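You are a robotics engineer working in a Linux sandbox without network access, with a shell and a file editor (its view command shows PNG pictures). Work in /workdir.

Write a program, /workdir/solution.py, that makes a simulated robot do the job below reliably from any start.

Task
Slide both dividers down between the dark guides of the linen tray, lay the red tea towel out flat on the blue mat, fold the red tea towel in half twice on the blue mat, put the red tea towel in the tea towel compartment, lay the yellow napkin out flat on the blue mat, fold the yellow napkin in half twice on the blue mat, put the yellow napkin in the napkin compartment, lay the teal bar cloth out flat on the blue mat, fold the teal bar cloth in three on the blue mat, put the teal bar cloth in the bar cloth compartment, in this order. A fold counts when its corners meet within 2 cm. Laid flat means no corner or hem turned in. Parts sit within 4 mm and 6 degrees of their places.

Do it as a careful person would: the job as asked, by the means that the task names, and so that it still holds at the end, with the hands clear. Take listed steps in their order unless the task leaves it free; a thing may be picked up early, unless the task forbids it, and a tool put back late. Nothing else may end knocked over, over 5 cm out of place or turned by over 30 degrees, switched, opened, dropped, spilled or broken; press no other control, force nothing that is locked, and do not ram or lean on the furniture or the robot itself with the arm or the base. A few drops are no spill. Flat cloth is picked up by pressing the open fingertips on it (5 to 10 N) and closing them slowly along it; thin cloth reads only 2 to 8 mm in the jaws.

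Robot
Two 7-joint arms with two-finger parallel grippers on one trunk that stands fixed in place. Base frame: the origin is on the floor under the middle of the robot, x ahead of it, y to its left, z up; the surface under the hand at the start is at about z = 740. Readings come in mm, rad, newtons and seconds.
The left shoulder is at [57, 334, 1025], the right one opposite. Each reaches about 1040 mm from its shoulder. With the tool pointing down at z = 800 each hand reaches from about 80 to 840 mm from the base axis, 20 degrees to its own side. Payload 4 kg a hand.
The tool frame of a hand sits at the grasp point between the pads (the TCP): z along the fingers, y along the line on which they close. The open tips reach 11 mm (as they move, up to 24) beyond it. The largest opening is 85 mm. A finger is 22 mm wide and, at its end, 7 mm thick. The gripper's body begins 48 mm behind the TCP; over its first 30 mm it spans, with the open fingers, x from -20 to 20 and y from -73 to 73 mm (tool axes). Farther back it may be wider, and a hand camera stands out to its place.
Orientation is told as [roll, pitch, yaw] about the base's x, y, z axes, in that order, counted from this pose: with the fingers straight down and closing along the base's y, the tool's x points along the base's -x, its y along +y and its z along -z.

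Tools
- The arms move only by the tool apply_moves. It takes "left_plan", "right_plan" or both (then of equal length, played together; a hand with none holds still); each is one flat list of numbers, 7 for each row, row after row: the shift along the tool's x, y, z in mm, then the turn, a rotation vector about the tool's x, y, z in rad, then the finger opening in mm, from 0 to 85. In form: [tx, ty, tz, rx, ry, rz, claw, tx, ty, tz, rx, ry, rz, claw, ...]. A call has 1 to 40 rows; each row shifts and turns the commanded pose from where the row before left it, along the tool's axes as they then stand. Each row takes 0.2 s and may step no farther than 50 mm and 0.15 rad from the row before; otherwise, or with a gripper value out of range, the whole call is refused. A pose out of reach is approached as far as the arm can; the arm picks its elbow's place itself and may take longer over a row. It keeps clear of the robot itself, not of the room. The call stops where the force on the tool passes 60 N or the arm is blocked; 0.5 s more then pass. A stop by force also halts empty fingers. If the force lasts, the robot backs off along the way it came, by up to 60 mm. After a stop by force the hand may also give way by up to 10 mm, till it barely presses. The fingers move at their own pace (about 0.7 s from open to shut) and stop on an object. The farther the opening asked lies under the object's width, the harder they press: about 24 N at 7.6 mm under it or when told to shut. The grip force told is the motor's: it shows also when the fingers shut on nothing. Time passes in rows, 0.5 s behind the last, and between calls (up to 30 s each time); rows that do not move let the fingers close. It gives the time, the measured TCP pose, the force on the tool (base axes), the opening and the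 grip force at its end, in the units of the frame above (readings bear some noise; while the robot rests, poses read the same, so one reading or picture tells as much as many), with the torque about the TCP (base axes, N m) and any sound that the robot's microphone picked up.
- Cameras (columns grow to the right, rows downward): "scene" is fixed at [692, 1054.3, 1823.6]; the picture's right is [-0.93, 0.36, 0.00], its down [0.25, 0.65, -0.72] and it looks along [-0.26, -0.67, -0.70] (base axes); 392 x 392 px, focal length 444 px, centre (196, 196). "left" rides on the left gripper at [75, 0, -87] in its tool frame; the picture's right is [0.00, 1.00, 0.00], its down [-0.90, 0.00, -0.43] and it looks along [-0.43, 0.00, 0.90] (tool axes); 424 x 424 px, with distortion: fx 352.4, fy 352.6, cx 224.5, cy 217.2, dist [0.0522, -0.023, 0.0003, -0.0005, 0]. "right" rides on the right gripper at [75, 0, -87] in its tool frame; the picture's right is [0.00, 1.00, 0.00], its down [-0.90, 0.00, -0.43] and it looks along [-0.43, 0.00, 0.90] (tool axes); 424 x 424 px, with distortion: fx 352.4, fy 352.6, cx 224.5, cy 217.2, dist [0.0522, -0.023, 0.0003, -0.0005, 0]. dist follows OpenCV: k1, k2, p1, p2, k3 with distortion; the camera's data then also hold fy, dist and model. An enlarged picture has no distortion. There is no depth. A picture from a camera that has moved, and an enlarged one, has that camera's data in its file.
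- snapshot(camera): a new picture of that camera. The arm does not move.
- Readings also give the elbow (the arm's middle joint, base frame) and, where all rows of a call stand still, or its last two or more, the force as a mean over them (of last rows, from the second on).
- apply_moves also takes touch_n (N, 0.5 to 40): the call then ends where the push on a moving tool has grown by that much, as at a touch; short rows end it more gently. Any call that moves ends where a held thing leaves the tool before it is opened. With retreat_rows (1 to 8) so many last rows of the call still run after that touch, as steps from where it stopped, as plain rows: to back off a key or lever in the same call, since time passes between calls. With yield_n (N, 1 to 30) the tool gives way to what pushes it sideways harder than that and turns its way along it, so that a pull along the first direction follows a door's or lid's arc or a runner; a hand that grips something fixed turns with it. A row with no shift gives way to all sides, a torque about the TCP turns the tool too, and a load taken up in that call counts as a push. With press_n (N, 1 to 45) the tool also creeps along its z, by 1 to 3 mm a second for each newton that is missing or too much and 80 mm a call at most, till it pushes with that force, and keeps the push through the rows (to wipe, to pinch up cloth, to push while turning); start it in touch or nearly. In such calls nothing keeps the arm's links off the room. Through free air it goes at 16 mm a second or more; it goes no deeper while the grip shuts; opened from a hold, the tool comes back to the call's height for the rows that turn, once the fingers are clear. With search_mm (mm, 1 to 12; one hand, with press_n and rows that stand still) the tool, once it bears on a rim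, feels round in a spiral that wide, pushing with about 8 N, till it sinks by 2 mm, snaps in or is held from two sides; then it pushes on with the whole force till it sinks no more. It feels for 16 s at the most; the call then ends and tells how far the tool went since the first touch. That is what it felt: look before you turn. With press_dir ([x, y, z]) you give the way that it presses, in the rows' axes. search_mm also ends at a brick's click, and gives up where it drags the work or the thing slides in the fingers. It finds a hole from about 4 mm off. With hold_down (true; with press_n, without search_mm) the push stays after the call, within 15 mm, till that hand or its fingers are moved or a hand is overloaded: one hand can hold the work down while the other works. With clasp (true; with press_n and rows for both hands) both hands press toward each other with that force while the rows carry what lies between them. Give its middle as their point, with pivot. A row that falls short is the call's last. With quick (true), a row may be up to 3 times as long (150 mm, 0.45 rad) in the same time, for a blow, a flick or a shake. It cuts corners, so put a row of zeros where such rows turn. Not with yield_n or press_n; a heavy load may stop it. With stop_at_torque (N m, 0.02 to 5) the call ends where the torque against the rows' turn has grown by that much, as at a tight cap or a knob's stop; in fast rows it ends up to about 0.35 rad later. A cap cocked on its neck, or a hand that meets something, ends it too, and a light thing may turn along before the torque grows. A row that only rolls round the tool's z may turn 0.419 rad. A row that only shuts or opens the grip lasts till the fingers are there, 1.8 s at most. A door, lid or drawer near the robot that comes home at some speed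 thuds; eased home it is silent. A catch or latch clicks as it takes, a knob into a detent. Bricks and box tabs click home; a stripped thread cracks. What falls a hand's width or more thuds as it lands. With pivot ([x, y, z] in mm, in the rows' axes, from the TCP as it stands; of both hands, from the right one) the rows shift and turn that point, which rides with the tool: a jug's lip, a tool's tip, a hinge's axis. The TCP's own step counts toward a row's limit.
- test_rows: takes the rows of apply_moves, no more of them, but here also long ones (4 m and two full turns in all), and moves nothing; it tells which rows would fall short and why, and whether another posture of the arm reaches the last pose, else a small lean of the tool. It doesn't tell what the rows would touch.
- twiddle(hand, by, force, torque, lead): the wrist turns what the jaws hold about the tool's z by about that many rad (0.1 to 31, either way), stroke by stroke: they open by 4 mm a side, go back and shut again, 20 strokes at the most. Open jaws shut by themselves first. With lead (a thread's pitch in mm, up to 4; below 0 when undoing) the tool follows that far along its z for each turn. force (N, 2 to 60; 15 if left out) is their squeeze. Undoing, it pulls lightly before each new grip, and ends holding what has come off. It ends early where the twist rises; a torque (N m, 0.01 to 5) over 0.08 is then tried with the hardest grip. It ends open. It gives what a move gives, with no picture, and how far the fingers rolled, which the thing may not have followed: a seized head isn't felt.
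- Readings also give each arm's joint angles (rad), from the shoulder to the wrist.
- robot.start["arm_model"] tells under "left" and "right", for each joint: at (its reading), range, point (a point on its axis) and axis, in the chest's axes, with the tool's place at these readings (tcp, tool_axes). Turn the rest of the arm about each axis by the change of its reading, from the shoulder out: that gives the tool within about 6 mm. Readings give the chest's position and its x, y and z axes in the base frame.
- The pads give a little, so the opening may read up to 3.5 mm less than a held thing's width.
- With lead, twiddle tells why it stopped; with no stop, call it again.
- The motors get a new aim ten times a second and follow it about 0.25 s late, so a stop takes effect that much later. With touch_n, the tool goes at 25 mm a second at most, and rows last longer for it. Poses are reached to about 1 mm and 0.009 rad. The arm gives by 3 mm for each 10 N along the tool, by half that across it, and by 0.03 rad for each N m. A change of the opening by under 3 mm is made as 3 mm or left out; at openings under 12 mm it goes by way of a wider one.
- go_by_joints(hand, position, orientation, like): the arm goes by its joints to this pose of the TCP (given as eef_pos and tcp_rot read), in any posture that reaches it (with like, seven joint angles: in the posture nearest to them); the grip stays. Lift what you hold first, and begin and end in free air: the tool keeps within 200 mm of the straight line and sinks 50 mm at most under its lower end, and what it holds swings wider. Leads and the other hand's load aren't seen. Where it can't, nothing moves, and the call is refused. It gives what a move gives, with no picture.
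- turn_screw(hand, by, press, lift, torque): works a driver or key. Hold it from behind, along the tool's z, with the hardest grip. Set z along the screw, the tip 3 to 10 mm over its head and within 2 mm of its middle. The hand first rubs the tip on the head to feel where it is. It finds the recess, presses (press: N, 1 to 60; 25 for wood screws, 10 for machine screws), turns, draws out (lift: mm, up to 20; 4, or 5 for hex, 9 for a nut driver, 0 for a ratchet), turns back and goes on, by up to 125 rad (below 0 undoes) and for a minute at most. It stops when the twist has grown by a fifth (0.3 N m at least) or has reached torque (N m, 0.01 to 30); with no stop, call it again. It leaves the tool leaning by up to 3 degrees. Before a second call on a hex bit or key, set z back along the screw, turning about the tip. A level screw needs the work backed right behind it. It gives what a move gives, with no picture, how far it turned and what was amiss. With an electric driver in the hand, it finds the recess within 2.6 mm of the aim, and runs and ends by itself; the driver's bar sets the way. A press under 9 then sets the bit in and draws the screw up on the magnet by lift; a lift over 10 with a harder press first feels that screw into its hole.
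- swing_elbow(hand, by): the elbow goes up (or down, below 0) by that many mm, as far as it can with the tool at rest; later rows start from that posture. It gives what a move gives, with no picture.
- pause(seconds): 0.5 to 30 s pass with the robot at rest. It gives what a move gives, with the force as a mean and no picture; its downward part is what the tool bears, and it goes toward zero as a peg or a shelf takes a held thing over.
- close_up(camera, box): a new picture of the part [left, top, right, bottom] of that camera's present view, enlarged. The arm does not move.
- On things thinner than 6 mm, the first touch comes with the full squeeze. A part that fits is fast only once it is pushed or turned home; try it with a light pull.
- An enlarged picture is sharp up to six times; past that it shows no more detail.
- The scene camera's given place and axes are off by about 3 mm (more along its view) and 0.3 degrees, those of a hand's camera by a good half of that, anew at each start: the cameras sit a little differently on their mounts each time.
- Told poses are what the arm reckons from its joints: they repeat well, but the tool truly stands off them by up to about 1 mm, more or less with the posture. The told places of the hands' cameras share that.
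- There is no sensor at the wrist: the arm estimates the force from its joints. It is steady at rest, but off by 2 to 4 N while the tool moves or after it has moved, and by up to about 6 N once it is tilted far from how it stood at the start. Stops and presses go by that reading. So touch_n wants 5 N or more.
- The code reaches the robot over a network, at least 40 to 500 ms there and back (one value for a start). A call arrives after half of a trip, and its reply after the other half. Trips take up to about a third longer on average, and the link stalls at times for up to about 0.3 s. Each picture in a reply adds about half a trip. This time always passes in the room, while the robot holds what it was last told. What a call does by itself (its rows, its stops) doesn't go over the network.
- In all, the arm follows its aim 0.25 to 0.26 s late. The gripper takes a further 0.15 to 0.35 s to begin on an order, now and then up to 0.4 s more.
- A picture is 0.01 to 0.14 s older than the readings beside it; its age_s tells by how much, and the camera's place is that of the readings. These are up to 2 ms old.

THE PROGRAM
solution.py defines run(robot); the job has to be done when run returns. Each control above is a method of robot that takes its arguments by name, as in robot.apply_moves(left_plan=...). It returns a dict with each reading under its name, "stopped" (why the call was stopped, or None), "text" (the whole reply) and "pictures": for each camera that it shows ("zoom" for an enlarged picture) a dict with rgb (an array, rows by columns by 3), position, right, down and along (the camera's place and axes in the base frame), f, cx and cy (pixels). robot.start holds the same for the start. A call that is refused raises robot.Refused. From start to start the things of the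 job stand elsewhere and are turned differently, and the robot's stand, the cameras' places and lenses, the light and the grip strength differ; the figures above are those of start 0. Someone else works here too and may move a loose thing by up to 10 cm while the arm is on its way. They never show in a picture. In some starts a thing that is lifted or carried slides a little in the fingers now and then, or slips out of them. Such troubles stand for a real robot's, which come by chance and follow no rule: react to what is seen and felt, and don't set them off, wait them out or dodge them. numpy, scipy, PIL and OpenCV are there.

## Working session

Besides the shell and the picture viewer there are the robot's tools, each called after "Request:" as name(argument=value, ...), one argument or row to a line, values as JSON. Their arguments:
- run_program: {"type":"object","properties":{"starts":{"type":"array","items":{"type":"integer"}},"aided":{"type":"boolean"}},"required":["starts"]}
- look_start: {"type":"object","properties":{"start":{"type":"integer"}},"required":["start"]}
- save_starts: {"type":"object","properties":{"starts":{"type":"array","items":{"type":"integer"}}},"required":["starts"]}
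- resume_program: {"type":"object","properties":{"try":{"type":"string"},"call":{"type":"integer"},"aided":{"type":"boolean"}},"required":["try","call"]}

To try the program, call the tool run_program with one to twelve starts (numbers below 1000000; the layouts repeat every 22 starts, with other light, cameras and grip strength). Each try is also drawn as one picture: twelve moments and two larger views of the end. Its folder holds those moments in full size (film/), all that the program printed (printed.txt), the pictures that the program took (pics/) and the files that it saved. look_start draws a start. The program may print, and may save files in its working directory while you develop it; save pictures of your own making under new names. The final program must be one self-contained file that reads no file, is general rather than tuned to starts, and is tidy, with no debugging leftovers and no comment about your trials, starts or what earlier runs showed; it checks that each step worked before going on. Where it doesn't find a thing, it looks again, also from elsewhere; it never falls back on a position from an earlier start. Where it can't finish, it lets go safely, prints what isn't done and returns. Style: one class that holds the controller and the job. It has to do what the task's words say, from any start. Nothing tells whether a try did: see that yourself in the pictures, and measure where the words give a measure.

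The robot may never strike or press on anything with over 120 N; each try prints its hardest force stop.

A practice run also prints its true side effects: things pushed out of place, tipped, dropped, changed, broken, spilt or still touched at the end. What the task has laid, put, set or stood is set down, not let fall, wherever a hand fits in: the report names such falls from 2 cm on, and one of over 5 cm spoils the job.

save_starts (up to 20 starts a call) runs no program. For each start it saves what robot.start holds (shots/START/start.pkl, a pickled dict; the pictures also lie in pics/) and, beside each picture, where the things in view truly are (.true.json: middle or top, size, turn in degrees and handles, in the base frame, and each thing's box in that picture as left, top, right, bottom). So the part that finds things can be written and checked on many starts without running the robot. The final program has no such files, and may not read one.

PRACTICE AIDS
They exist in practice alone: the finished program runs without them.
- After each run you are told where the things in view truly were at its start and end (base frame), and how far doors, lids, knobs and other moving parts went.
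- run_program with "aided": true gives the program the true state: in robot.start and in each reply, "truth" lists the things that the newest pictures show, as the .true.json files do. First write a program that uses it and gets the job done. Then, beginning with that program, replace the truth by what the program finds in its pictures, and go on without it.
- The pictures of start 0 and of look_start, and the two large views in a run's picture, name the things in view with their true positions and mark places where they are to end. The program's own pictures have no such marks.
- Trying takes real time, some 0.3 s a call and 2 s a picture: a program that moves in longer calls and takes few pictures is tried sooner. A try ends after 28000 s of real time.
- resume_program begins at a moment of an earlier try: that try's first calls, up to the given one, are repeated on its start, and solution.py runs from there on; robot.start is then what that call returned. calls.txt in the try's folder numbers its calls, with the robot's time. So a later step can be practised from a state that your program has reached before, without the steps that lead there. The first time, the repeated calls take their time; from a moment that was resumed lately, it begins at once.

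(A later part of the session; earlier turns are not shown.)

```bash
cd /workdir && cat dev/p4_cloth.py
```

```text
    # ------------------------------------------------------------------ handling cloth

    def work_fingers(self, hands, widths, draws, force):
        """Press the fingertips on the cloth and take them through the widths.

        A hand with a way in `draws` moves so that its finger on that side stays in its place."""
        for _ in range(3):
            now, first = self.poses(hands), min(self.width(hand) for hand in hands)
            path = [{hand: shifted(now[hand], [*draws.get(hand, np.zeros(2)) * (first - width) / 2, tip_rise(first) - tip_rise(width)])
                     for hand in hands} for width in widths]
            downward = {"press_dir": (-axes_of(*now.values())[2]).tolist()} if len(now) == 1 else {}
            if self.play(path, widths, press_n=force, **downward):
                return
            reached = min(self.width(hand) for hand in hands)
            widths = [reached] * 3 + [width for width in widths[:-1] if (width - reached) * (widths[-1] - reached) > 0] + widths[-1:]

    def pinch(self, poses, opening, draws={}, lift=(0, 0, 30)):
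        """Pinch the cloth at the given poses and raise it a little.  True if every hand has it.

        A hand that comes up empty tries again, with a wider bite, where its fingers met."""
        def at(height):
            return {hand: at_height(pose, self.level + height + 11 * np.sin(np.linalg.norm(pose[4:])) - tip_rise(opening))
                    for hand, pose in poses.items()}

        hands = list(poses)
        if not self.travel(eased(at(65), 20)[0], opening):
            return False
        for _ in range(3):
            if not self.move(at(32)):
                break
            self.move(at(7), step=5, touch_n=7)
            if any(self.pose(hand)[2] > pose[2] and self.force(hand)[2] > 4 for hand, pose in at(16).items()):
                break
            self.work_fingers(poses, [opening] * 5 + [*np.arange(opening - 5, 12, -5), 0, 0, 0], draws, 10)
            shut = {hand: at_height(pose, max(pose[2], self.level + 5)) for hand, pose in self.poses(hands).items()}
            self.move({hand: shifted(pose, lift) for hand, pose in shut.items()})
            if self.holds(hands):
                return True
            poses, opening, draws = {hand: shut[hand] for hand in hands if not self.holds([hand])}, opening + 8, {}
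            self.grip.update(dict.fromkeys(poses, opening))
            self.move({**shut, **at(32)})
        return False

    def holds(self, hands):
        return all(self.width(hand) > 0.6 for hand in hands)

    def let_go(self, hands, opening=36.0):
        self.set_fingers(hands, opening)
        self.nudge(hands, [0, 0, 60], step=30)

    def give_up_hold(self, hands=HANDS):
        """Trail whatever the hands still hold down on the mat, and let go."""
        hands = sorted(hands, key=lambda hand: (self.holds([hand]), self.pose(hand)[2]))
        for hand in hands:
            pose = self.pose(hand)
            if hand == hands[-1] and self.holds([hand]):
                height = pose[2] - self.level
                toward = unit(self.mat - pose[:2]) * min(height, np.linalg.norm(self.mat - pose[:2]) + 60) * (height > 70)
                self.move(eased({hand: pose_at(pose[:2] + toward, self.level + 25, pose[3])})[0], step=30)
            self.set_fingers([hand], 50)
            self.nudge([hand], [0, 0, 30] - 50 * axes_of(self.pose(hand))[:, 2], step=30)
            self.move({hand: self.rest_pose(hand)})

    def plan_lay(self, holds, inward, span, landings, profile, face=1):
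        """A way to lift a cloth by two holds, keep them `span` apart and trail it down, with its cost.

        A hold is a spot and the direction in which the fingers close.  The cloth lies toward `inward`.
        The profile gives the way down as (distance to go, height, lean)."""
        drafts = []
        for (left, right), (trail, end, price) in itertools.product((holds, holds[::-1]), landings):
            line, centre = left[0] - right[0], (left[0] + right[0]) / 2
            outward = -face * np.sign(cross(line, inward)) * normal(line)
            turn = wrapped(bearing(trail) - bearing(outward))
            top, height = end - profile[0][0] * trail, profile[0][1]
            keys = [(centre, 0, 0, np.linalg.norm(line), 0, 20), (centre, 60, 0, span - 3, 0, 4),
                    ((2 * centre + top) / 3, max(height * 0.6, 80), 0.25, span - 3, 0, 1),
                    ((centre + 2 * top) / 3, height * 0.9, 0.65, span - 3, 0, 1), (top, height, 1, span - 3, 0, 1)]
            keys += [(end - back * trail, z, 1, span, lean, 1 if back else 8) for back, z, lean in profile]
            for yaws in itertools.product(yaws_across("left", *left), yaws_across("right", *right)):
                stations = [({hand: pose_at(middle + SIDE[hand] * apart / 2 * heading(bearing(line) + turn * share),
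                                            self.level + z, yaw + turn * share, lean * trail)
                              for hand, yaw in zip(HANDS, yaws)}, rocking) for middle, z, share, apart, lean, rocking in keys]
                drafts.append((stations, price + 0.1 * abs(turn)))
        return best_way(drafts)

    def line_of_hands(self):
        return self.pose("left")[:2] - self.pose("right")[:2]

    def tension(self):
        return (self.force("right") - self.force("left"))[:2] @ unit(self.line_of_hands()) / 2

    def stretch(self, longest):
        """Part the hands till the cloth between them is just taut; gives by how much they have parted."""
        line = self.line_of_hands()
        for _ in range(3):
            room = longest - np.linalg.norm(self.line_of_hands())
            parted = {hand: shifted(self.pose(hand), SIDE[hand] * room / 2 * unit(line)) for hand in HANDS}
            if room < 5 or self.move(parted, step=5, touch_n=5) or self.tension() > 1.8 or not self.holds(HANDS):
                break
        return self.line_of_hands() - line - (1.5 * np.clip(self.tension(), 0, 14) + 2) * unit(line)

    # ------------------------------------------------------------------ spreading
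    # The cloth is hung up by a pinch in its middle.  A corner that hangs out is taken flat between the
    # pads, and the free hand runs down its hem to the next corner.  So no corner gets a crease.

    def work_place(self):
        return np.array([self.mat[0], np.clip(0, self.mat[1] - 110, self.mat[1] + 20)])

    def is_free(self, spot):
        """Whether fingers can come down on a spot: on the table, and clear of the tray and the divider rest."""
        return spot[0] > self.mat[0] - MAT_SIZE[0] / 2 - 5 and all(
            cv2.pointPolygonTest(box.astype(np.float32), tuple(map(float, spot)), True) < -28 for box in self.obstacles + [footprint(self.tray, TRAY)])

    def find_cloth(self, colour):
        """The shape of a cloth, wherever it lies."""
        for middle in self.sightings(lambda pic, places: patch_of(pic, colour, places, self.level + 10)[0]):
            hand = "left" if middle[1] > -100 else "right"
            for _ in range(2):
                self.travel(self.view_poses([hand], middle, 10), 85)
                shape = self.shape_in([self.picture(hand)], colour, middle)
                if shape is None or shape["whole"]:
                    break
                middle = shape["middle"]
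            if shape is not None:
                return shape
        raise Stuck(f"the {CLOTHS[colour]['name']} is not to be seen")

    def hang_up(self, shape, colour):
        """Pinch a cloth well inside its outline and hold it up over the mat; gives the hand that has it, or None."""
        outline, diagonal, drafts = shape["outline"].astype(np.float32), np.hypot(*CLOTHS[colour]["size"]), []
        spots = shape["middle"] + self.random.normal(0, 1, (40, 2)) * np.linspace(3, 80, 40)[:, None]
        depths = [min(cv2.pointPolygonTest(outline, tuple(spot), True), 35) if self.is_free(spot) else 0 for spot in spots]
        for index in np.argsort(np.negative(depths), kind="stable")[:3]:
            for hand, across in itertools.product(HANDS, (AHEAD, LEFTWARD)):
                for yaw in yaws_across(hand, spots[index], across) if depths[index] > 8 else ():
                    stations = [(pose_at(spots[index], self.level, yaw), 20), (pose_at(spots[index], self.level + 60, yaw), 20),
                                (pose_at((3 * spots[index] + self.work_place()) / 4, self.level + 0.8 * diagonal, yaw), 1),
                                (pose_at(self.work_place(), self.level + min(diagonal, 420), SIDE[hand] * 0.85 * np.pi), 1)]
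                    drafts.append(([({hand: pose}, rocking) for pose, rocking in stations], index / 100 + 0.3 * (hand == "right")))
        way, _ = best_way(drafts)
        if way is None:
            raise Stuck(f"the {CLOTHS[colour]['name']} is out of reach")
        (hand,) = way[0]
        self.travel({OTHER[hand]: self.rest_pose(OTHER[hand])})
        return hand if self.pinch(way[0], 44) and self.move(*way[2:], step=35) and self.holds([hand]) else None

    def tips_from(self, hand, colour, axis, azimuth):
        """Look from the side at a cloth that hangs low over the mat.

        Gives the camera's place and, for each downward tip of the outline, the lines of sight to it and to its edges."""
        out = heading(azimuth)
        pose = pose_at(axis, self.level + 75, azimuth + SIDE[hand] * np.pi, 0.77 * out)
        self.move(eased({hand: shifted(pose, np.r_[265 * out, 118] - axes_of(pose) @ CAMERA)})[0], grip=85)
        pic = self.picture(hand)
        eye, places = pic["position"], grid((0, self.level + 60), (160, 120))
        xy, z = axis + places[..., :1] * normal(out), places[..., 1]
        behind = lifted(pic, xy, np.minimum(z, eye[2] - 1)[..., None], self.level)
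        tint, seen = sample(pic, xy, z)
        seen &= np.linalg.norm(behind - xy, axis=-1) < 750
        maybe, sure = colour_masks(tint, colour)
        hides_mat = self.on_mat(behind, -6) & (tint[..., :2] @ MAT_TINT < 0.55 * MAT_TINT @ MAT_TINT)
        labels, _ = ndimage.label(ndimage.binary_opening(seen & (hides_mat | maybe & (distance_to(sure) < 24)), np.ones((2, 2))))
        inner, tips = ndimage.binary_erosion(seen, iterations=3), []
        for label in np.flatnonzero(np.bincount(labels[sure])[1:] > 40) + 1:
            outline = outline_of(labels == label, places)
            heights = outline[:, 1] + 1e-6 * np.arange(len(outline))
            for index in np.flatnonzero(heights == ndimage.minimum_filter1d(heights, 31, mode="wrap")):
                tip, *edges = points = outline[(index + np.array([0, -26, 26])) % len(outline)]
                if inner[tuple(np.round(tip - places[0, 0]).astype(int))] and cross(*(edges - tip)) < 60:
                    tips.append(np.c_[axis + points[:, :1] * normal(out), points[:, 1]] - eye)
        self.hook("view", eye, tips)
        return eye, sorted(tips, key=lambda sights: sights[0, 2])[:5]

    def corner_holds(self, hand, colour, axis):
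        """The ways to take a corner that hangs out: (cost, place from the holding hand, its near and far hem, way out)."""
        azimuths = sorted(SIDE[hand] * np.array([0.75, 1.3, 1.85]), key=lambda azimuth: abs(azimuth - bearing(self.pose(hand)[4:])))
        eyes, tips = zip(*[self.tips_from(hand, colour, axis, azimuth) for azimuth in azimuths])
        holder = self.pose(OTHER[hand])
        lowest = min([eye[2] + found[0][0, 2] for eye, found in zip(eyes, tips) if found], default=0)
        for sights in itertools.product(*tips):
            tip, miss = meeting_point(eyes, [sight[0] for sight in sights])
            if miss < 5 and tip[2] > self.level + 8:
                hems, misfit = hems_at(tip, eyes, sights)
                self.hook("tip", tip, miss, misfit)
                for near, far in (hems, hems[::-1]):
                    face = np.cross(near, far)
                    out = unit(normal(face[:2])) * np.sign(normal(face[:2]) @ (near - far)[:2])
                    cost = miss / 10 + 2 * misfit + 0.7 * far[2] + face[2] ** 2 + (tip[2] - lowest) / 100 + max(0, (axis - tip[:2]) @ out) / 80
                    yield cost, *spun([tip - holder[:3], near, far, [*out, 0]], -holder[3])

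    def turn_holder(self, holder, z, yaw):
        self.move(eased({holder: pose_at(self.work_place(), z, yaw)})[0], step=20)
        self.set_fingers([holder], *[0] * 6)

    def take_corner(self, hand, colour):
        """Take a corner of the cloth that the other hand holds up; gives the angle from the fingers to its far hem, or None."""
        holder, side, axis, options = OTHER[hand], SIDE[hand], self.work_place(), []
        for _ in range(5):
            now = self.pose(holder)
            eye, tips = self.tips_from(hand, colour, axis, side * 0.75)
            rise = self.level + 65 - eye[2] - tips[0][0, 2] if tips else -90
            if abs(rise) < 25 or now[2] + rise < self.level + 130:
                break
            self.turn_holder(holder, now[2] + rise, now[3])
        for good_enough in (1.2, 1.5, 1.8, 2.5):
            now = self.pose(holder)
            for cost, *vectors in self.corner_holds(hand, colour, axis):
                for turn in wrapped(side * 1.4 - bearing(vectors[3]) - now[3]) + np.array([0, 2, -2]) * np.pi:
                    if wrist_room(holder, shifted(now, [0, 0, 0, turn])) > 0.25:
                        options.append((cost + 0.1 * abs(turn), now[3] + turn, vectors))
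            if not self.holds([holder]) or any(option[0] < good_enough for option in options):
                break
            self.turn_holder(holder, now[2], -side * (0.2 * np.pi + (abs(now[3]) + 0.7) % (1.5 * np.pi)))
        if not options or not self.holds([holder]):
            return None
        cost, yaw, vectors = min(options, key=lambda option: option[0])
        self.hook("choice", cost, yaw)
        tip, near, far, out = spun(vectors, yaw)
        spot = tip + 14 * near + 14 * far
        pose = pose_at(axis + spot[:2], self.level + 150, side * (1.4 + np.pi), 1.5 * out[:2])
        (x, y, z), face = axes_of(pose).T, np.cross(near, far)
        pose[3] += np.clip(np.arctan((face @ x) / (face @ y)), -0.5, 0.5)
        self.move({hand: shifted(pose, [*190 * out[:2], 40])}, grip=46)
        self.turn_holder(holder, pose[2] - spot[2], yaw)
        pose[:3] = self.pose(holder)[:3] + spot
        self.move({hand: shifted(pose, -70 * z)}, {hand: shifted(pose, 14 * z)}, step=28)
        self.hook("at tip", hand)
        self.set_fingers([hand], 0)
        return np.arcsin(far[2]) if self.holds([hand]) else None

    def tracing(self, hand, top, down, back):
        """The level pose of a hand at the hem that hangs from the other one."""
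        return {hand: pose_at(top[:2] + [0, SIDE[hand] * back], top[2] - down, SIDE[hand] * OUTWARD, (0, SIDE[hand] * 1.38))}

    def hand_over(self, hand, colour, slant):
        """Raise the hand that has a corner, rolling it with the cloth while the other one swings round and lets go."""
        other, side = OTHER[hand], SIDE[hand]
        low, high = self.pose(hand), self.pose(other)
        top = pose_at(self.work_place(), self.level + np.hypot(*CLOTHS[colour]["size"]) + 20, side * np.pi / 2, (0, side * min(slant + 0.45, 1.15)))
        way = []
        for share in (1 / 3, 2 / 3, 1):
            pose = low + share * (pose_at(top, top[2], top[3] + side * (np.pi - 2.1), (0, side * 1.4)) - low)
            apart = spun([-np.sin(2.1 * share), 0, np.cos(2.1 * share)], 0) * np.linalg.norm(high[:3] - low[:3]) * (1 - 0.25 * share)
            way.append(eased({hand: pose, other: np.r_[pose[:3] + apart - [0, 35 * side * share, 0], high[3:]]})[0])
        if not self.move(*way, step=30):
            return False
        self.hook("over")
        self.set_fingers([other], 50)
        self.nudge([other], [0, -side * 120, 30])
        self.move({**eased({hand: top}, 5)[0], **self.tracing(other, top, 100, 170)}, step=30)
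        self.set_fingers([hand], *[0] * 5)
        return self.holds([hand])

    def trace_hem(self, hand, colour, lengths, held):
        """Run loose jaws down the hem from the other hand, which has `held` of it, and take the next corner.

        Whether the hem is still between the pads is felt by shutting them.  They back away from it till they
        lose it, and so learn where to take it near its edge.  Gives which of the lengths it has, or None."""
        top, gap = self.pose(OTHER[hand]), CLOTHS[colour]["thickness"] + 7

        def at(along, back):
            return self.tracing(hand, top, np.sqrt(along ** 2 - back ** 2), back)

        def slide(*stations):
            self.set_fingers([hand], gap)
            self.move(*stations, step=16)
            self.set_fingers([hand], 0)
            self.hook("slid", hand)
            return self.holds([hand])

        def slide_from_top(end, back):
            self.move(self.tracing(hand, top, top[2] - self.pose(hand)[2], 150), self.tracing(hand, top, 36, 90), grip=40)
            self.move(at(36, -6), step=20)
            self.hook("enter", hand)
            return slide(at(end - 90, min(back, 0)), at(end, back))

        length, end, back = lengths[0], lengths[0] - held - 20, -6
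        if not slide_from_top(end, back):
            return None
        if lengths[-1] > length and slide(at(end + lengths[-1] - length, 20)):
            length, end, back = lengths[-1], end + lengths[-1] - length, 20
        if self.holds([hand]) or slide_from_top(end, back):
            while back < 100 and slide(at(end - 60, back), at(end, back + 18)):
                back += 18
        return length if any(slide_from_top(end, max(back - margin, -12)) for margin in (16, 34)) else None

    def lay_out(self, tracer, colour):
        """Draw the hem between the hands level and taut, trail the cloth down on the mat and let go."""
        holder, now, (width, depth) = OTHER[tracer], self.poses(), CLOTHS[colour]["size"]
        span, room = np.linalg.norm(now[holder][:3] - now[tracer][:3]), max(MAT_SIZE[1] - width - 90, 0) / 2
        end = self.mat + [depth / 2 - 30, np.clip(-self.mat[1], -room, room)]

        def station(to_go, z, span, swing=np.pi / 2, lean=0.0):
            half, middle = span / 2 * np.array([0, SIDE[holder] * np.sin(swing), np.cos(swing)]), end - [to_go, 0]
            return eased({
                holder: shifted(pose_at(middle, self.level + z, SIDE[holder] * (np.pi / 2 + lean), (0.15 * lean, SIDE[holder] * 1.05)), half),
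                tracer: shifted(pose_at(middle, self.level + z, SIDE[tracer] * OUTWARD, (0.5 * lean, SIDE[tracer] * (1.4 - 0.82 * swing))), -half)})[0]

        height = (now[holder][2] + now[tracer][2]) / 2 - self.level
        if not self.move(station(depth / 2, height + 10, span - 8, 0.8), station(depth - 10, depth + 25, span - 4), step=30):
            return False
        span = np.linalg.norm(self.line_of_hands() + self.stretch(width - 10)) - 1
        self.hook("taut", span)
        if not (self.holds(HANDS) and self.move(station(depth - 10, depth, span), station(depth / 2, depth / 2, span, lean=0.3),
                                                station(0, 16, span, lean=0.6), step=30)):
            return False
        self.hook("down")
        self.set_fingers(HANDS, 26)
        self.move(eased({holder: shifted(self.pose(holder), [15, SIDE[holder] * 55, 10]), tracer: shifted(self.pose(tracer), [35, 0, 20])})[0], step=15)
        self.nudge(HANDS, [0, 0, 60])
        return True

    def open_in_air(self, shape, colour):
        """Take a cloth up, get hold of both ends of a long hem and lay it down by these."""
        holder = self.hang_up(shape, colour)
        if holder is None:
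            return False
        for _ in range(3):
            slant = self.take_corner(OTHER[holder], colour)
            if slant is not None or not self.holds([holder]):
                break
        if slant is None:
            return False
        lengths, held = sorted(set(CLOTHS[colour]["size"])), 26
        while True:
            holder = OTHER[holder]
            if not self.hand_over(holder, colour, slant):
                return False
            length = self.trace_hem(OTHER[holder], colour, lengths, held)
            if length is None or not self.holds(HANDS):
                return False
            if length == lengths[-1]:
                return self.lay_out(OTHER[holder], colour)
            lengths, held, slant = lengths[1:], 36, 0

    def flat_quad(self, shape, colour, leeway=0.0):
        """The corners of a cloth that lies flat on the mat, else None."""
        quad, misfit = quad_of(shape["outline"])
        sides = np.sort(np.linalg.norm(quad - np.roll(quad, 1, 0), axis=1))
        blunt = max(np.linalg.norm(shape["outline"] - corner, axis=1).min() for corner in quad)
        short = np.repeat(CLOTHS[colour]["size"][::-1], 2) - sides
        flat = shape["whole"] and max(misfit, blunt) < 8 + leeway and np.abs(short).max() < 16 + leeway and self.on_mat(quad, 3).all()
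        return quad if flat else None

    def spread(self, colour, tries=8):
        """Lay a cloth out flat on the mat; gives its corners."""
        shape = None
        for count in range(tries):
            if not self.open_in_air(shape or self.find_cloth(colour), colour):
                self.give_up_hold()
            shape = self.look_at_mat(colour)
            quad = shape and self.flat_quad(shape, colour, count)
            if quad is not None:
                return quad
        raise Stuck(f"the {CLOTHS[colour]['name']} does not lie flat")
```

```bash
cd /workdir && cat dev/p5_fold.py && cat dev/dbg.py && cat dev/res.sh dev/views.py dev/show.py dev/rep.sh && cat runs/043_start22/solution.py
```

```text
    # ------------------------------------------------------------------ folding

    @staticmethod
    def facing(quad, way):
        """A figure's corners, beginning with the two of the side that lies farthest along a way."""
        return np.roll(quad, -np.argmax((quad + np.roll(quad, -1, 0)) @ way), 0)

    def lift_in_half(self, quad, trail):
        """Lift a cloth by its middle line and trail it down doubled, with the fold toward `trail`."""
        quad = self.facing(quad, trail)
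        middles = (quad[[0, 1]] + quad[[3, 2]]) / 2
        along, width = unit(middles[1] - middles[0]), np.linalg.norm(middles[1] - middles[0])
        depth = np.linalg.norm(quad[0] + quad[1] - quad[2] - quad[3]) / 4
        hang = depth - 24
        middle = self.mat + [35 + depth / 2 - MAT_SIZE[0] / 2, min(MAT_SIZE[1] / 2 - width / 2 - 10, 50)]
        way, _ = self.plan_lay([(spot, normal(along)) for spot in middles + [13 * along, -13 * along]], -trail, width - 27,
                               [(trail, middle + (depth / 2 - 22) * trail, 0)],
                               [(hang + 45, hang + 35, 0), (hang / 2 + 25, hang / 2 + 15, 0.2), (0, 10, 0.4)])
        if way and self.pinch(way[0], 56) and self.move(*way[2:6]) and self.move(*way[5:], step=30):
            self.let_go(HANDS, 24)
        else:
            self.give_up_hold(HANDS)

    def ends_of(self, quad, out, spine):
        """A strip's corners: the end toward `out`, then the other, each with its corner at the spine first."""
        quad = self.facing(quad, out)
        return quad[[0, 1, 3, 2]] if (quad[0] - quad[1]) @ spine > 0 else quad[[1, 0, 2, 3]]

    def scoop(self, hand, ends, inset, opening=52, depth=24, bite=40, back=65, rock=0.0, lift=20):
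        """Take a strip's end flat between the pads, `inset` from its open side.

        The other hand lifts the strip by its spine, so that the lower finger can slide under every layer."""
        def under(aside, reach, height=1.5, width=opening):
            spot = ends[1] + aside * across - reach * out
            pose = pose_at(spot, self.level + height + 6, yaws_across(hand, spot, out)[0], 1.03 * out)
            return shifted(pose, width / 2 * np.r_[-np.cos(1.03) * out, np.sin(1.03)] + tip_rise(width) * axes_of(pose)[:, 2])

        helper, breadth = OTHER[hand], np.linalg.norm(ends[0] - ends[1])
        out, across = unit(ends[0] + ends[1] - ends[2] - ends[3]), unit(ends[0] - ends[1])
        spot = ends[0] + back * unit(ends[2] - ends[0]) - (bite / 2 - 7) * across
        yaw = max(yaws_across(helper, spot, normal(out)), key=lambda yaw: heading(yaw) @ out)
        hold = eased({helper: pose_at(spot, self.level + 20, yaw, -0.15 * out + rock * across)}, 20)[0][helper]
        self.travel({hand: under(breadth + 18, -70, 90), **eased({helper: at_height(hold, self.level + 70)})[0]}, opening)
        if not self.pinch({helper: hold}, bite, {helper: -across}, [*8 * across, lift, 0, *-0.2 * out - rock * across]):
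            self.let_go([helper])
            return False
        self.move({hand: under(breadth + 18, -10, 20)}, {hand: under(breadth + 18, depth)}, step=30)
        self.hook("lift")
        self.move({hand: under(inset, depth)}, step=12)
        self.hook("in")
        self.nudge([helper], [*6 * across, 6 - lift])
        self.play([{hand: under(inset, depth, 2.5, opening * share)} for share in (1, 1, 0.75, 0.5, 0.25, 0, 0, 0)], 0)
        self.set_fingers([helper], bite)
        self.move(*[{helper: shifted(self.pose(helper), [*-away * out, up])} for away, up in ((20, 50), (120, 140))], {helper: self.rest_pose(helper)})
        self.hook("held")
        return self.holds([hand])

    def fold_end_over(self, quad, spine):
        """Take a strip's left end over onto its right end."""
        ends, inset = self.ends_of(quad, LEFTWARD, spine), 52
        if not self.scoop("left", ends, inset):
            return self.let_go(["left"])
        back = unit(ends[1] - ends[3])
        start, end = self.pose("left"), ends[3] + inset * unit(ends[2] - ends[3]) + 20 * back
        half = np.linalg.norm(end - start[:2]) / 2
        keys = [(0.08, 0.3 * half + 10, 0.75), (0.3, 0.76 * half + 9, 0.3), (0.6, 0.76 * half + 9, 0), (0.85, 0.4 * half + 18, -0.3), (1, 18, -0.4)]
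        way = [eased({"left": pose_at(start[:2] + share * (end - start[:2]), self.level + z, start[3], lean * back)})[0] for share, z, lean in keys]
        if self.move(*way, step=28):
            self.hook("end")
            return self.let_go(["left"], 50)
        self.give_up_hold(["left"])

    def turn_flap(self, quad, forth, short_of, low):
        """Pinch the rear hem at its corners and lay it over, to end `short_of` the opposite edge."""
        quad = self.facing(quad, -forth)
        along = unit(quad[1] - quad[0])
        forth, insets = normal(along), np.array([14 * along, -14 * along])
        starts = quad[:2] + insets + 13 * forth
        ends = starts + np.outer((quad[[3, 2]] - starts) @ forth - short_of - 42, forth)
        high = 0.38 * np.linalg.norm(ends - starts, axis=1).mean() + low / 2
        keys = [(0, 0, 0, 20), (0.15, 45, 0, 4), (0.4, high, 0, 1), (0.7, high, 0.2, 1), (0.9, low + 0.4 * high, 0.3, 1), (1, low, 0.3, 4)]
        drafts = []
        for hands in itertools.permutations(HANDS):
            for yaws in itertools.product(*[yaws_across(hand, start, forth) for hand, start in zip(hands, starts)]):
                drafts.append(([({hand: pose_at(start + share * (end - start), self.level + z, yaw, lean * forth)
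                                  for hand, start, end, yaw in zip(hands, starts, ends, yaws)}, rocking) for share, z, lean, rocking in keys], 0))
        way, _ = best_way(drafts)
        if way and self.pinch(way[0], 30, dict.fromkeys(HANDS, forth)) and self.move(*way[2:], step=28):
            self.hook("end")
            self.let_go(HANDS, 40)
        else:
            self.give_up_hold(HANDS)

    # ------------------------------------------------------------------ putting away

    def slide(self, quad, by):
        """Slide a folded cloth along the mat under the left hand's fingertips."""
        front = self.facing(quad, by)[:2]
        spot = front.mean(0) - 30 * unit(by)
        pose = pose_at(spot, self.level + 70, yaws_across("left", spot, front[1] - front[0])[0])
        self.travel({"left": pose}, 60)
        self.move({"left": at_height(pose, self.level + 30)})
        self.move({"left": at_height(pose, self.level + 8)}, step=5, touch_n=6)
        self.set_fingers(["left"], *[60] * 5, press_n=5)
        self.nudge(["left"], by, step=12, press_n=5)
        self.nudge(["left"], [0, 0, 60], step=30)

    def compartment(self, colour):
        return self.tray[:2] + CLOTHS[colour]["compartment"] * heading(self.tray[3])

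    def carry(self, colour, quad, spine, inset=46, **how):
        """Take a folded cloth by its open end and trail it into its compartment.

        The hand leans as it did in taking it: so the leaves land as they lay."""
        ends = self.ends_of(quad, -LEFTWARD, spine)
        if not self.scoop("right", ends, inset, **how):
            return self.let_go(["right"])
        edge, far = (ends[k + 1] + inset * unit(ends[k] - ends[k + 1]) for k in (0, 2))
        start, out, length = self.pose("right"), unit(edge - far), np.linalg.norm(edge - far)
        hang, floor, drafts = length - 24, self.level + 6, []
        last_lean = np.interp(270 - hang, [40, 60, 80, 100, 125, 150], [0, 0.3, 0.5, 0.63, 0.88, 1])
        for turn in (0, np.pi, -np.pi):
            trail = -normal(heading(wrapped(self.tray[3], np.pi) + turn))
            first = self.compartment(colour) + (edge - quad.mean(0)) @ normal(out) * normal(trail) - 130 * trail
            yaw = start[3] + turn + wrapped(bearing(trail) - bearing(out) - turn)
            stations = [pose_at(start[:2] - 0.2 * hang * out, self.level + 0.5 * hang, start[3], out),
                        pose_at(start[:2] - 0.6 * hang * out, floor + hang + 60, start[3], 0.7 * out)]
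            stations += [pose_at(first + along * trail, floor + z, yaw, lean * trail) for along, z, lean in
                         ((25, hang + 60, 0.7), (32, hang + 10, 1.03), (hang / 2 + 20, hang / 2 + 15, 1.03),
                          (hang - 20, 50, min(last_lean + 0.3, 1.03)), (hang, 15, last_lean))]
            drafts.append(([({"right": pose}, 0.6) for pose in stations], 0.1 * abs(turn)))
        way, cost = best_way(drafts)
        self.log("cost", cost, [np.round(w["right"], 2) for w in way or []])
        if way and self.move(*way[:3], step=30) and self.hook("hang") and self.move(*way[3:], step=25):
            self.hook("end")
            return self.let_go(["right"], 40)
        self.give_up_hold(["right"])

    def hook(self, tag, *what):
        return True
"""Logging wrapper around the job class (development only)."""
import os, time, pickle, traceback, functools
import numpy as np
import job
from job import *
np.set_printoptions(precision=2, suppress=True, linewidth=200)
def short(v):
        if 'outline' in v: return f"<shape area {v['area']} whole {v['whole']} mid {np.round(v['middle'])}>"
        if 'rgb' in v: return '<pic>'
        return '{' + ', '.join(f'{k}: {short(x)}' for k, x in v.items()) + '}'
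    if isinstance(v, (list, tuple)): return '[' + ', '.join(short(x) for x in v[:8]) + ']'
    if isinstance(v, (float, np.floating)): return f'{v:.2f}'
    return str(v)
class Spy:
    def __init__(s, robot, owner): s._r = robot; s._o = owner; s.start = robot.start; s.Refused = robot.Refused; s.calls = 0
    def __getattr__(s, name):
        f = getattr(s._r, name)
        def call(**kw):
            s.calls += 1
            try: r = f(**kw)
            except s.Refused as e:
                s._o.log('REFUSED', name, e); raise
            if r.get('pictures') and r.get('truth'): s._o.truth = r['truth']
            if name not in ('snapshot', 'close_up'):
                notes = [l[:170] for l in r['text'].split('\n') if not l.startswith(('left_', 'right_', 'time_s', 'chest', 'every row')) and 'joints allow' not in l]
                n = max([len(kw.get(h + '_plan', [])) // 7 for h in HANDS])
                hs = [h for h in HANDS if h + '_plan' in kw or kw.get('hand') == h]
                st = [f"{h[0]}{np.round(r[h + '_eef_pos']).astype(int)} w{r[h + '_gripper_width']} F{np.round(r[h + '_force'], 1)} j{np.round(r[h + '_joint angles'], 1)}" for h in hs if h + '_eef_pos' in r]
                if 'time_s' in r: s._o.now = r['time_s']
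                s._o.log('    .', name[:5], n, {k: v for k, v in kw.items() if k in ('touch_n', 'press_n', 'quick', 'yield_n', 'search_mm')} or '', *st, *notes)
            return r
        return call
TRACE = "hang_up take_corner hand_over trace_hem lay_out open_in_air find_cloth scoop lift_in_half fold_end_over turn_flap slide carry find_mat fetch drag_out lay_by_two stretch pinch look_at_mat spread fold fold_over give_up_hold put_away fit_divider tray_at dividers_in take_divider stand_divider turn_on_edge slide_in is_seated tray_has_moved".split()
class Debug(LinenJob):
    def __init__(s, robot):
        s.t0 = time.time(); s.now = 0; s.truth = robot.start.get('truth'); s.nshot = 0; s.depth = 0; s.stack = []
        super().__init__(Spy(robot, s))
        for name in dir(LinenJob):
            if name in TRACE: setattr(s, name, s.traced(name, getattr(s, name)))
    def traced(s, name, f):
        def g(*a, **k):
            s.log('>', name, *[short(x[0] if isinstance(x, list) and x and isinstance(x[0], dict) else x) for x in a]); s.stack.append(name)
            try: r = f(*a, **k)
            finally: s.stack.pop()
            if name == 'look_at_mat' and r:
                s.log('  T', s.true(a[0], True))
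                with open(f'look{s.nshot:03d}.pkl', 'wb') as fh: pickle.dump(dict(colour=a[0], shape={k: v for k, v in r.items() if k != 'pic'}, truth=s.true(a[0]), level=s.level, mat=s.mat, shots=(s.nshot - 1, s.nshot)), fh)
            if name == 'look_at_mat' and r:
                q, m = quad_of(r['outline']); s.log('  Q', np.round(q).astype(int).tolist(), 'sides', np.round(np.linalg.norm(q - np.roll(q, 1, 0), axis=1)), 'misfit %.1f' % m, 'blunt', np.array([np.linalg.norm(r['outline'] - c, axis=1).min() for c in q]).round(1))
            elif r is not None: s.log('<', name, short(r))
            return r
        return g
    def true(s, name, brief=False):
        r = [t for t in s.truth or [] if name in t['name']]
        if not r: return None
        return (r[0].get('lies_open'), r[0].get('top_z'), np.array(r[0]['own_corners']).astype(int).tolist()) if brief else r[0]
    def log(s, *a):
        with open('log.txt', 'a') as f: print(f"[{getattr(getattr(s, 'robot', None), 'calls', 0):3d} {s.now:5.0f} {time.time() - s.t0:4.0f}]", *a, file=f)
    def develop(s, pic, camera):
        out = super().develop(pic, camera); s.nshot += 1
        with open(f"shot{s.nshot:03d}_{s.stack[-1] if s.stack else ''}.pkl", 'wb') as f:
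            pickle.dump(dict(pic={k: v for k, v in out.items() if k != 'tint'}, truth=s.truth, level=s.level, mat=s.mat, pose={h: s.pose(h) for h in HANDS}), f)
        return out
def start_number(): return int(os.getcwd().split('start')[-1].split('_')[0])
def guarded(c, f):
    try: f()
    except Exception as e:
        c.log('EXC', traceback.format_exc()); print('EXC', repr(e))

def save_state(c):
    with open('state.pkl', 'wb') as f: pickle.dump({k: getattr(c, k) for k in ('mat', 'mat_turn', 'level', 'mount', 'tray', 'obstacles')}, f)
def load_state(c, run):
    c.__dict__.update({k: v for k, v in pickle.load(open(f'/workdir/runs/{run}/state.pkl', 'rb')).items() if k != 'tray_in_scene'})

def peek(c, tag, cams):
    import cv2
    ims = []
    for cam in cams:
        r = c.robot.snapshot(camera=cam); ims.append(cv2.resize(r['pictures'][cam]['rgb'], (424, 424)))
    c.npeek = getattr(c, 'npeek', 0) + 1
    if len(cams) == 1 and cams[0] in HANDS:
        p = r['pictures'][cams[0]]; u = np.array([p['right'][2], p['down'][2]])
        if np.linalg.norm(u) > .45: ims = [np.ascontiguousarray(np.rot90(ims[0], int(np.round(np.arctan2(u[0], -u[1]) / (np.pi / 2)))))]
    im = np.clip(np.vstack(ims) * 1.3, 0, 255).astype(np.uint8); cv2.putText(im, tag, (5, 20), 0, .7, (255, 255, 255), 2)
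    cv2.imwrite(f'peek{c.npeek:02d}.png', im[..., ::-1])

def zoom(c, hand, P, tag, half=55, yaw=None, lean=0.5, height=60):
    """Close look at point P from a slant."""
    import cv2
    yaw = SIDE[hand] * OUTWARD if yaw is None else yaw
    cam = -heading(yaw)
    pose = pose_at(np.asarray(P[:2]) + cam * 75, c.level + height, yaw, lean * cam)
    c.travel(eased({hand: pose})[0], 85)
    r = c.robot.snapshot(camera=hand); pic = r['pictures'][hand]
    u = project(pic, np.array([P[0], P[1], c.level + 5.]))
    s = half * pic['f'] / np.linalg.norm(pic['position'] - [P[0], P[1], c.level])
    M = np.array([[2 * s / 424, 0, u[0] - s], [0, 2 * s / 424, u[1] - s]])
    im = cv2.warpAffine(pic['rgb'], M, (424, 424), flags=cv2.WARP_INVERSE_MAP | cv2.INTER_CUBIC)
    c.npeek = getattr(c, 'npeek', 0) + 1
    im = np.clip(im * 1.3, 0, 255).astype(np.uint8); cv2.putText(im, tag, (5, 25), 0, .9, (255, 255, 255), 2)
    cv2.imwrite(f'peek{c.npeek:02d}.png', im[..., ::-1])
def corners(c, colour, cam='scene'):
    c.robot.snapshot(camera=cam); return np.array(c.true(colour)['own_corners'])
def shear(q):
    a = q[1] - q[0] + q[2] - q[3]; b = q[3] - q[0] + q[2] - q[1]; return np.degrees(np.arcsin(unit(a[:2]) @ unit(b[:2])))
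def report(c, colour, tag):
    s = c.look_at_mat(colour); T = c.true(colour); P = np.array(T['own_corners']); q = quad_of(s['outline'])[0]
    d = np.linalg.norm(P[:, None, :2] - P[None, :, :2], axis=2)
    c.log('RES', tag, P.astype(int).tolist(), 'top', T['top_z'], 'open', T['lies_open'], 'shear %.1f' % shear(q) if T['lies_open'] > .7 else np.sort(d + 999 * np.eye(4), 1)[:, 0].round() if T['lies_open'] > .4 else d.max().round())
    return q
def pk(c, colour, tag, cams=HANDS): peek(c, tag, cams); c.log('PK', tag, c.true(colour, True), c.width('left'), c.width('right'))
X, Y = np.array([1., 0]), np.array([0, 1.])
def truth_setup(c, robot):
    def rect(t): return cv2.boxPoints((tuple(t['centre'][:2]), tuple(t['size'][:2]), t['yaw']))
    T = {t['name']: t for t in robot.start['truth']}
    c.obstacles = [rect(T[k]) for k in ('divider rest',) if k in T] + [rect(t) for t in robot.start['truth'] if t['name'] == 'bamboo divider']
    for h in HANDS: c.take_posture(h)
    c.find_mat(); c.tray = np.r_[c.mat + [85, -420], 764, 0, 0, 0]; save_state(c)
def final(c, colour):
    c.travel(c.view_poses(['right'], c.compartment(colour), 30, 200), 85); pk(c, colour, 'view', ['right'])
    P = np.array(c.true(colour)['own_corners']); c.log('RES put', P.astype(int).tolist(), np.linalg.norm(P[:, None, :2] - P[None, :, :2], axis=2).max().round(), np.linalg.norm(P[:, None] - P[None], axis=2).max().round())
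def hooks(c, colour, tags):
    def hook(tag):
        step = c.stack[0] if c.stack else ''
        if (step, tag) in tags or tag in tags: pk(c, colour, step[:5] + ' ' + tag, ['right' if step == 'carry' else 'left'])
        return True
    c.hook = hook

def local(c, hand):
    P = np.array(c.true(c.colour)['own_corners']); p = c.pose(hand); L = (P - p[:3]) @ axes_of(p); k = np.linalg.norm(L, axis=1).argmin()
    return f"{hand[0]} w{c.width(hand)} c{k} {np.round(L[k]).astype(int).tolist()}"
def air_hooks(c, colour, peeks=('at tip', 'enter', 'down')):
    c.colour = colour
    def hook(tag, *a):
        if tag == 'view':
            with open(f'view{c.nshot:03d}.pkl', 'wb') as f: pickle.dump(a, f)
        elif tag == 'tip':
            P = np.array(c.true(colour)['own_corners']); k = np.linalg.norm(P - a[0], axis=1).argmin()
            c.log('RES tip', a[0].round(), 'c%d' % k, 'err', (a[0] - P[k]).round(), 'miss %.1f mf %.2f' % a[1:], 'z', np.sort(P[:, 2]).round())
        elif tag in ('choice', 'taut'): c.log('RES', tag, *[short(x) for x in a])
        elif tag in ('at tip', 'slid', 'enter', 'over', 'down'):
            cam = a[0] if a else 'scene'
            if tag in peeks: peek(c, tag, [cam])
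            elif tag == 'slid': c.robot.snapshot(camera=cam)
            else: return True
            c.log('RES', tag, *[local(c, h) for h in (HANDS if tag in ('down', 'over') else [OTHER[cam]] if tag == 'enter' else [cam])], c.true(colour, True))
        return True
    c.hook = hook
#!/bin/bash
cd /workdir; for r in runs/$1_*; do echo == $r; grep -E "${2:-RES|EXC|cost|stopp|REFUS|turn|reach}" $r/log.txt | grep -v "was asked" | sed -E 's/ \(0\.[0-9]+, [0-9.]+, \[\[.*//; s/^\[ *([0-9]+) +[0-9]+ +[0-9]+\]/\1/; s/ hems .* misfit/ mf/' | cut -c1-${3:-170}; done
import sys; sys.path.insert(0,'/workdir/dev')
from show import *
def views(run, colour, first=0, last=99, n=300):
    ims=[]
    for f in sorted(glob.glob(f'/workdir/runs/{run}/view*.pkl'))[first:last]:
        d=shot(f'/workdir/runs/{run}',int(f[-7:-4])); pic=d['pic']; eye,tips=pickle.load(open(f,'rb'))
        im=np.clip(pic['rgb']*1.5,0,255).astype(np.uint8).copy()
        for t in tips:
            u=project(pic,eye+t).astype(int)
            for k in (1,2): cv2.line(im,tuple(map(int,u[0])),tuple(map(int,u[k])),(0,255,0),1)
        for t in d['truth'] or []:
            if colour in t['name']:
                for p in t['own_corners']: cv2.circle(im,tuple(map(int,project(pic,np.array(p)))),4,(255,0,255),1)
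        ims.append(cv2.resize(im[::-1,::-1][40:400,32:392],(n,n),interpolation=cv2.INTER_AREA))
    return ims
def pe(r,ks,n=300): return [cv2.resize(cv2.imread(f'/workdir/runs/{r}/peek{k:02d}.png')[:424,:,::-1],(n,n),interpolation=cv2.INTER_AREA) for k in ks]
def lk(r,k=-1,n=300,half=240): return [cv2.resize(look(sorted(glob.glob(f'/workdir/runs/{r}/look*.pkl'))[k],half=half,step=2*half/n,label=False),(n,n))]
import sys, glob, pickle, os
sys.path.insert(0, '/workdir/dev')
import numpy as np, cv2
import job
from job import *
def load(f):
    d = pickle.load(open(f, 'rb')); d['pic']['tint'] = tint_of(d['pic']['rgb']); return d
def top(pic, middle, half=220, z=744., step=1.0):
    P = grid(middle, half, step)
    u = project(pic, np.dstack([P, np.full(P.shape[:2], z)])).astype(np.float32) - .5
    im = cv2.remap(pic['rgb'], u, None, cv2.INTER_LINEAR)
    im = np.clip(im * 1.35, 0, 255).astype(np.uint8)
    return im, lambda p: (int(round((p[1] - P[0, 0, 1]) / step)), int(round((p[0] - P[0, 0, 0]) / step)))
def shot(d, n): return load(glob.glob(f'{d}/shot{n:03d}_*.pkl')[0])
def look(f, half=220, step=1.25, label=True):
    L = pickle.load(open(f, 'rb')); d = os.path.dirname(f); sh = L['shape']
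    im, px = top(shot(d, L['shots'][0])['pic'], sh['middle'], half, step=step)
    for p in sh['outline'][::5]: cv2.circle(im, px(p), 0, (255, 255, 255))
    for c in sh.get('corners', []):
        cv2.circle(im, px(c['tip']), 2, (0, 255, 0), -1); x, y = px(c['tip'] - 26 * c['inward'])
        h = c.get('height')
        if label: cv2.putText(im, f"{np.degrees(c['angle']):.0f} h{'-' if h is None else int(h)}", (x - 20, y + 3), 0, .36, (0, 255, 0))
    if L['truth']:
        for j, p in enumerate(L['truth']['own_corners']):
            cv2.circle(im, px(p), 5, (255, 0, 255), 1); cv2.putText(im, str(j), (px(p)[0] + 5, px(p)[1]), 0, .36, (255, 120, 255))
    cv2.putText(im, f"{os.path.basename(d)} {os.path.basename(f)[4:7]} {L['truth'] and L['truth']['lies_open']}", (3, 12), 0, .4, (255, 255, 0))
    return im
def tile(ims, cols, out='/workdir/dev/v.png'):
    ims = list(ims); ims += [ims[0] * 0] * (-len(ims) % cols)
    cv2.imwrite(out, np.vstack([np.hstack(ims[k:k + cols]) for k in range(0, len(ims), cols)])[..., ::-1])
if __name__ == '__main__':
    tile([look(f, step=float(sys.argv[2])) for f in sys.argv[3:]], int(sys.argv[1]))
#!/bin/bash
# rep.sh RUN PEEKCOLS SCALE [FIRST LAST]: peeks above, looks below
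cd /workdir; r=${1:-$(ls runs | tail -1)}
grep -E "RES|PK|EXC|cost|stopp|REFUS|turn|reach" runs/$r/log.txt | sed -E 's/ \(0\.[0-9]+, [0-9.]+, \[\[.*//; s/^\[ *([0-9]+) +[0-9]+ +[0-9]+\]/\1/' | cut -c1-230
python3 - $r ${2:-4} ${3:-0.6} ${4:-0} ${5:-99} <<'P'
import sys; sys.path.insert(0,'/workdir/dev')
from show import *
r,cols,sc=sys.argv[1],int(sys.argv[2]),float(sys.argv[3]); n=int(424*sc)
ims=[]
P=[cv2.imread(f)[...,::-1] for f in sorted(glob.glob(f'/workdir/runs/{r}/peek*.png'))][int(sys.argv[4]):int(sys.argv[5])]
for k in range(max([len(p)//424 for p in P],default=0)): ims+=[cv2.resize(p[424*k:424*k+424],(n,n),interpolation=cv2.INTER_AREA) for p in P if len(p)>424*k]
for f in sorted(glob.glob(f'/workdir/runs/{r}/look*.pkl'))[-3:]:
    red='red' in pickle.load(open(f,'rb'))['colour']
    ims.append(cv2.resize(look(f,half=240 if red else 170,step=(480 if red else 340)/n,label=False),(n,n)))
tile(ims,cols)
P
import sys; sys.path.insert(0, '/workdir/dev')
from dbg import *
def run(robot):
    n = start_number(); c = Debug(robot)
    colour = ('red', 'yellow', 'red', 'yellow', 'teal', 'yellow', 'red', 'teal', 'red', 'yellow', 'red', 'yellow')[n % 22 % 12]
    hooks(c, colour, {'arch', ('turn_flap', 'end'), ('carry', 'hang')})
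    def go():
        truth_setup(c, robot)
        q = c.spread(colour, 8); c.log('RES flat', c.true(colour, True), 'shear %.1f' % shear(q), short(c.pinched))
        if colour == 'teal':
            c.turn_flap(q, -X, 82, 14); q = report(c, colour, '1')
            c.turn_flap(q, X, 0, 24); q = report(c, colour, '2')
            kw = dict(inset=41, opening=50, arch=(64, 46)); hem = X
        else:
            side = np.mean(c.pinched, 0) - q.mean(0) if c.pinched else -X
            trail = X if abs(side[0]) < abs(side[1]) else -np.sign(side[0]) * X * (1 if n % 4 < 2 else -1)
            c.log('RES side', side, 'trail', trail); hem = -trail; kw = {}
            c.lift_in_half(q, trail); q = report(c, colour, '1')
            c.fold_end_over(q, hem); q = report(c, colour, '2')
        gap = 175 - (c.facing(q, -Y)[:2, 1].mean() - (c.mat[1] - 272))
        if gap > 10: c.slide(q, gap * Y); q = report(c, colour, 'slid')
        c.carry(colour, q, hem, **kw); final(c, colour)
    guarded(c, go)
```

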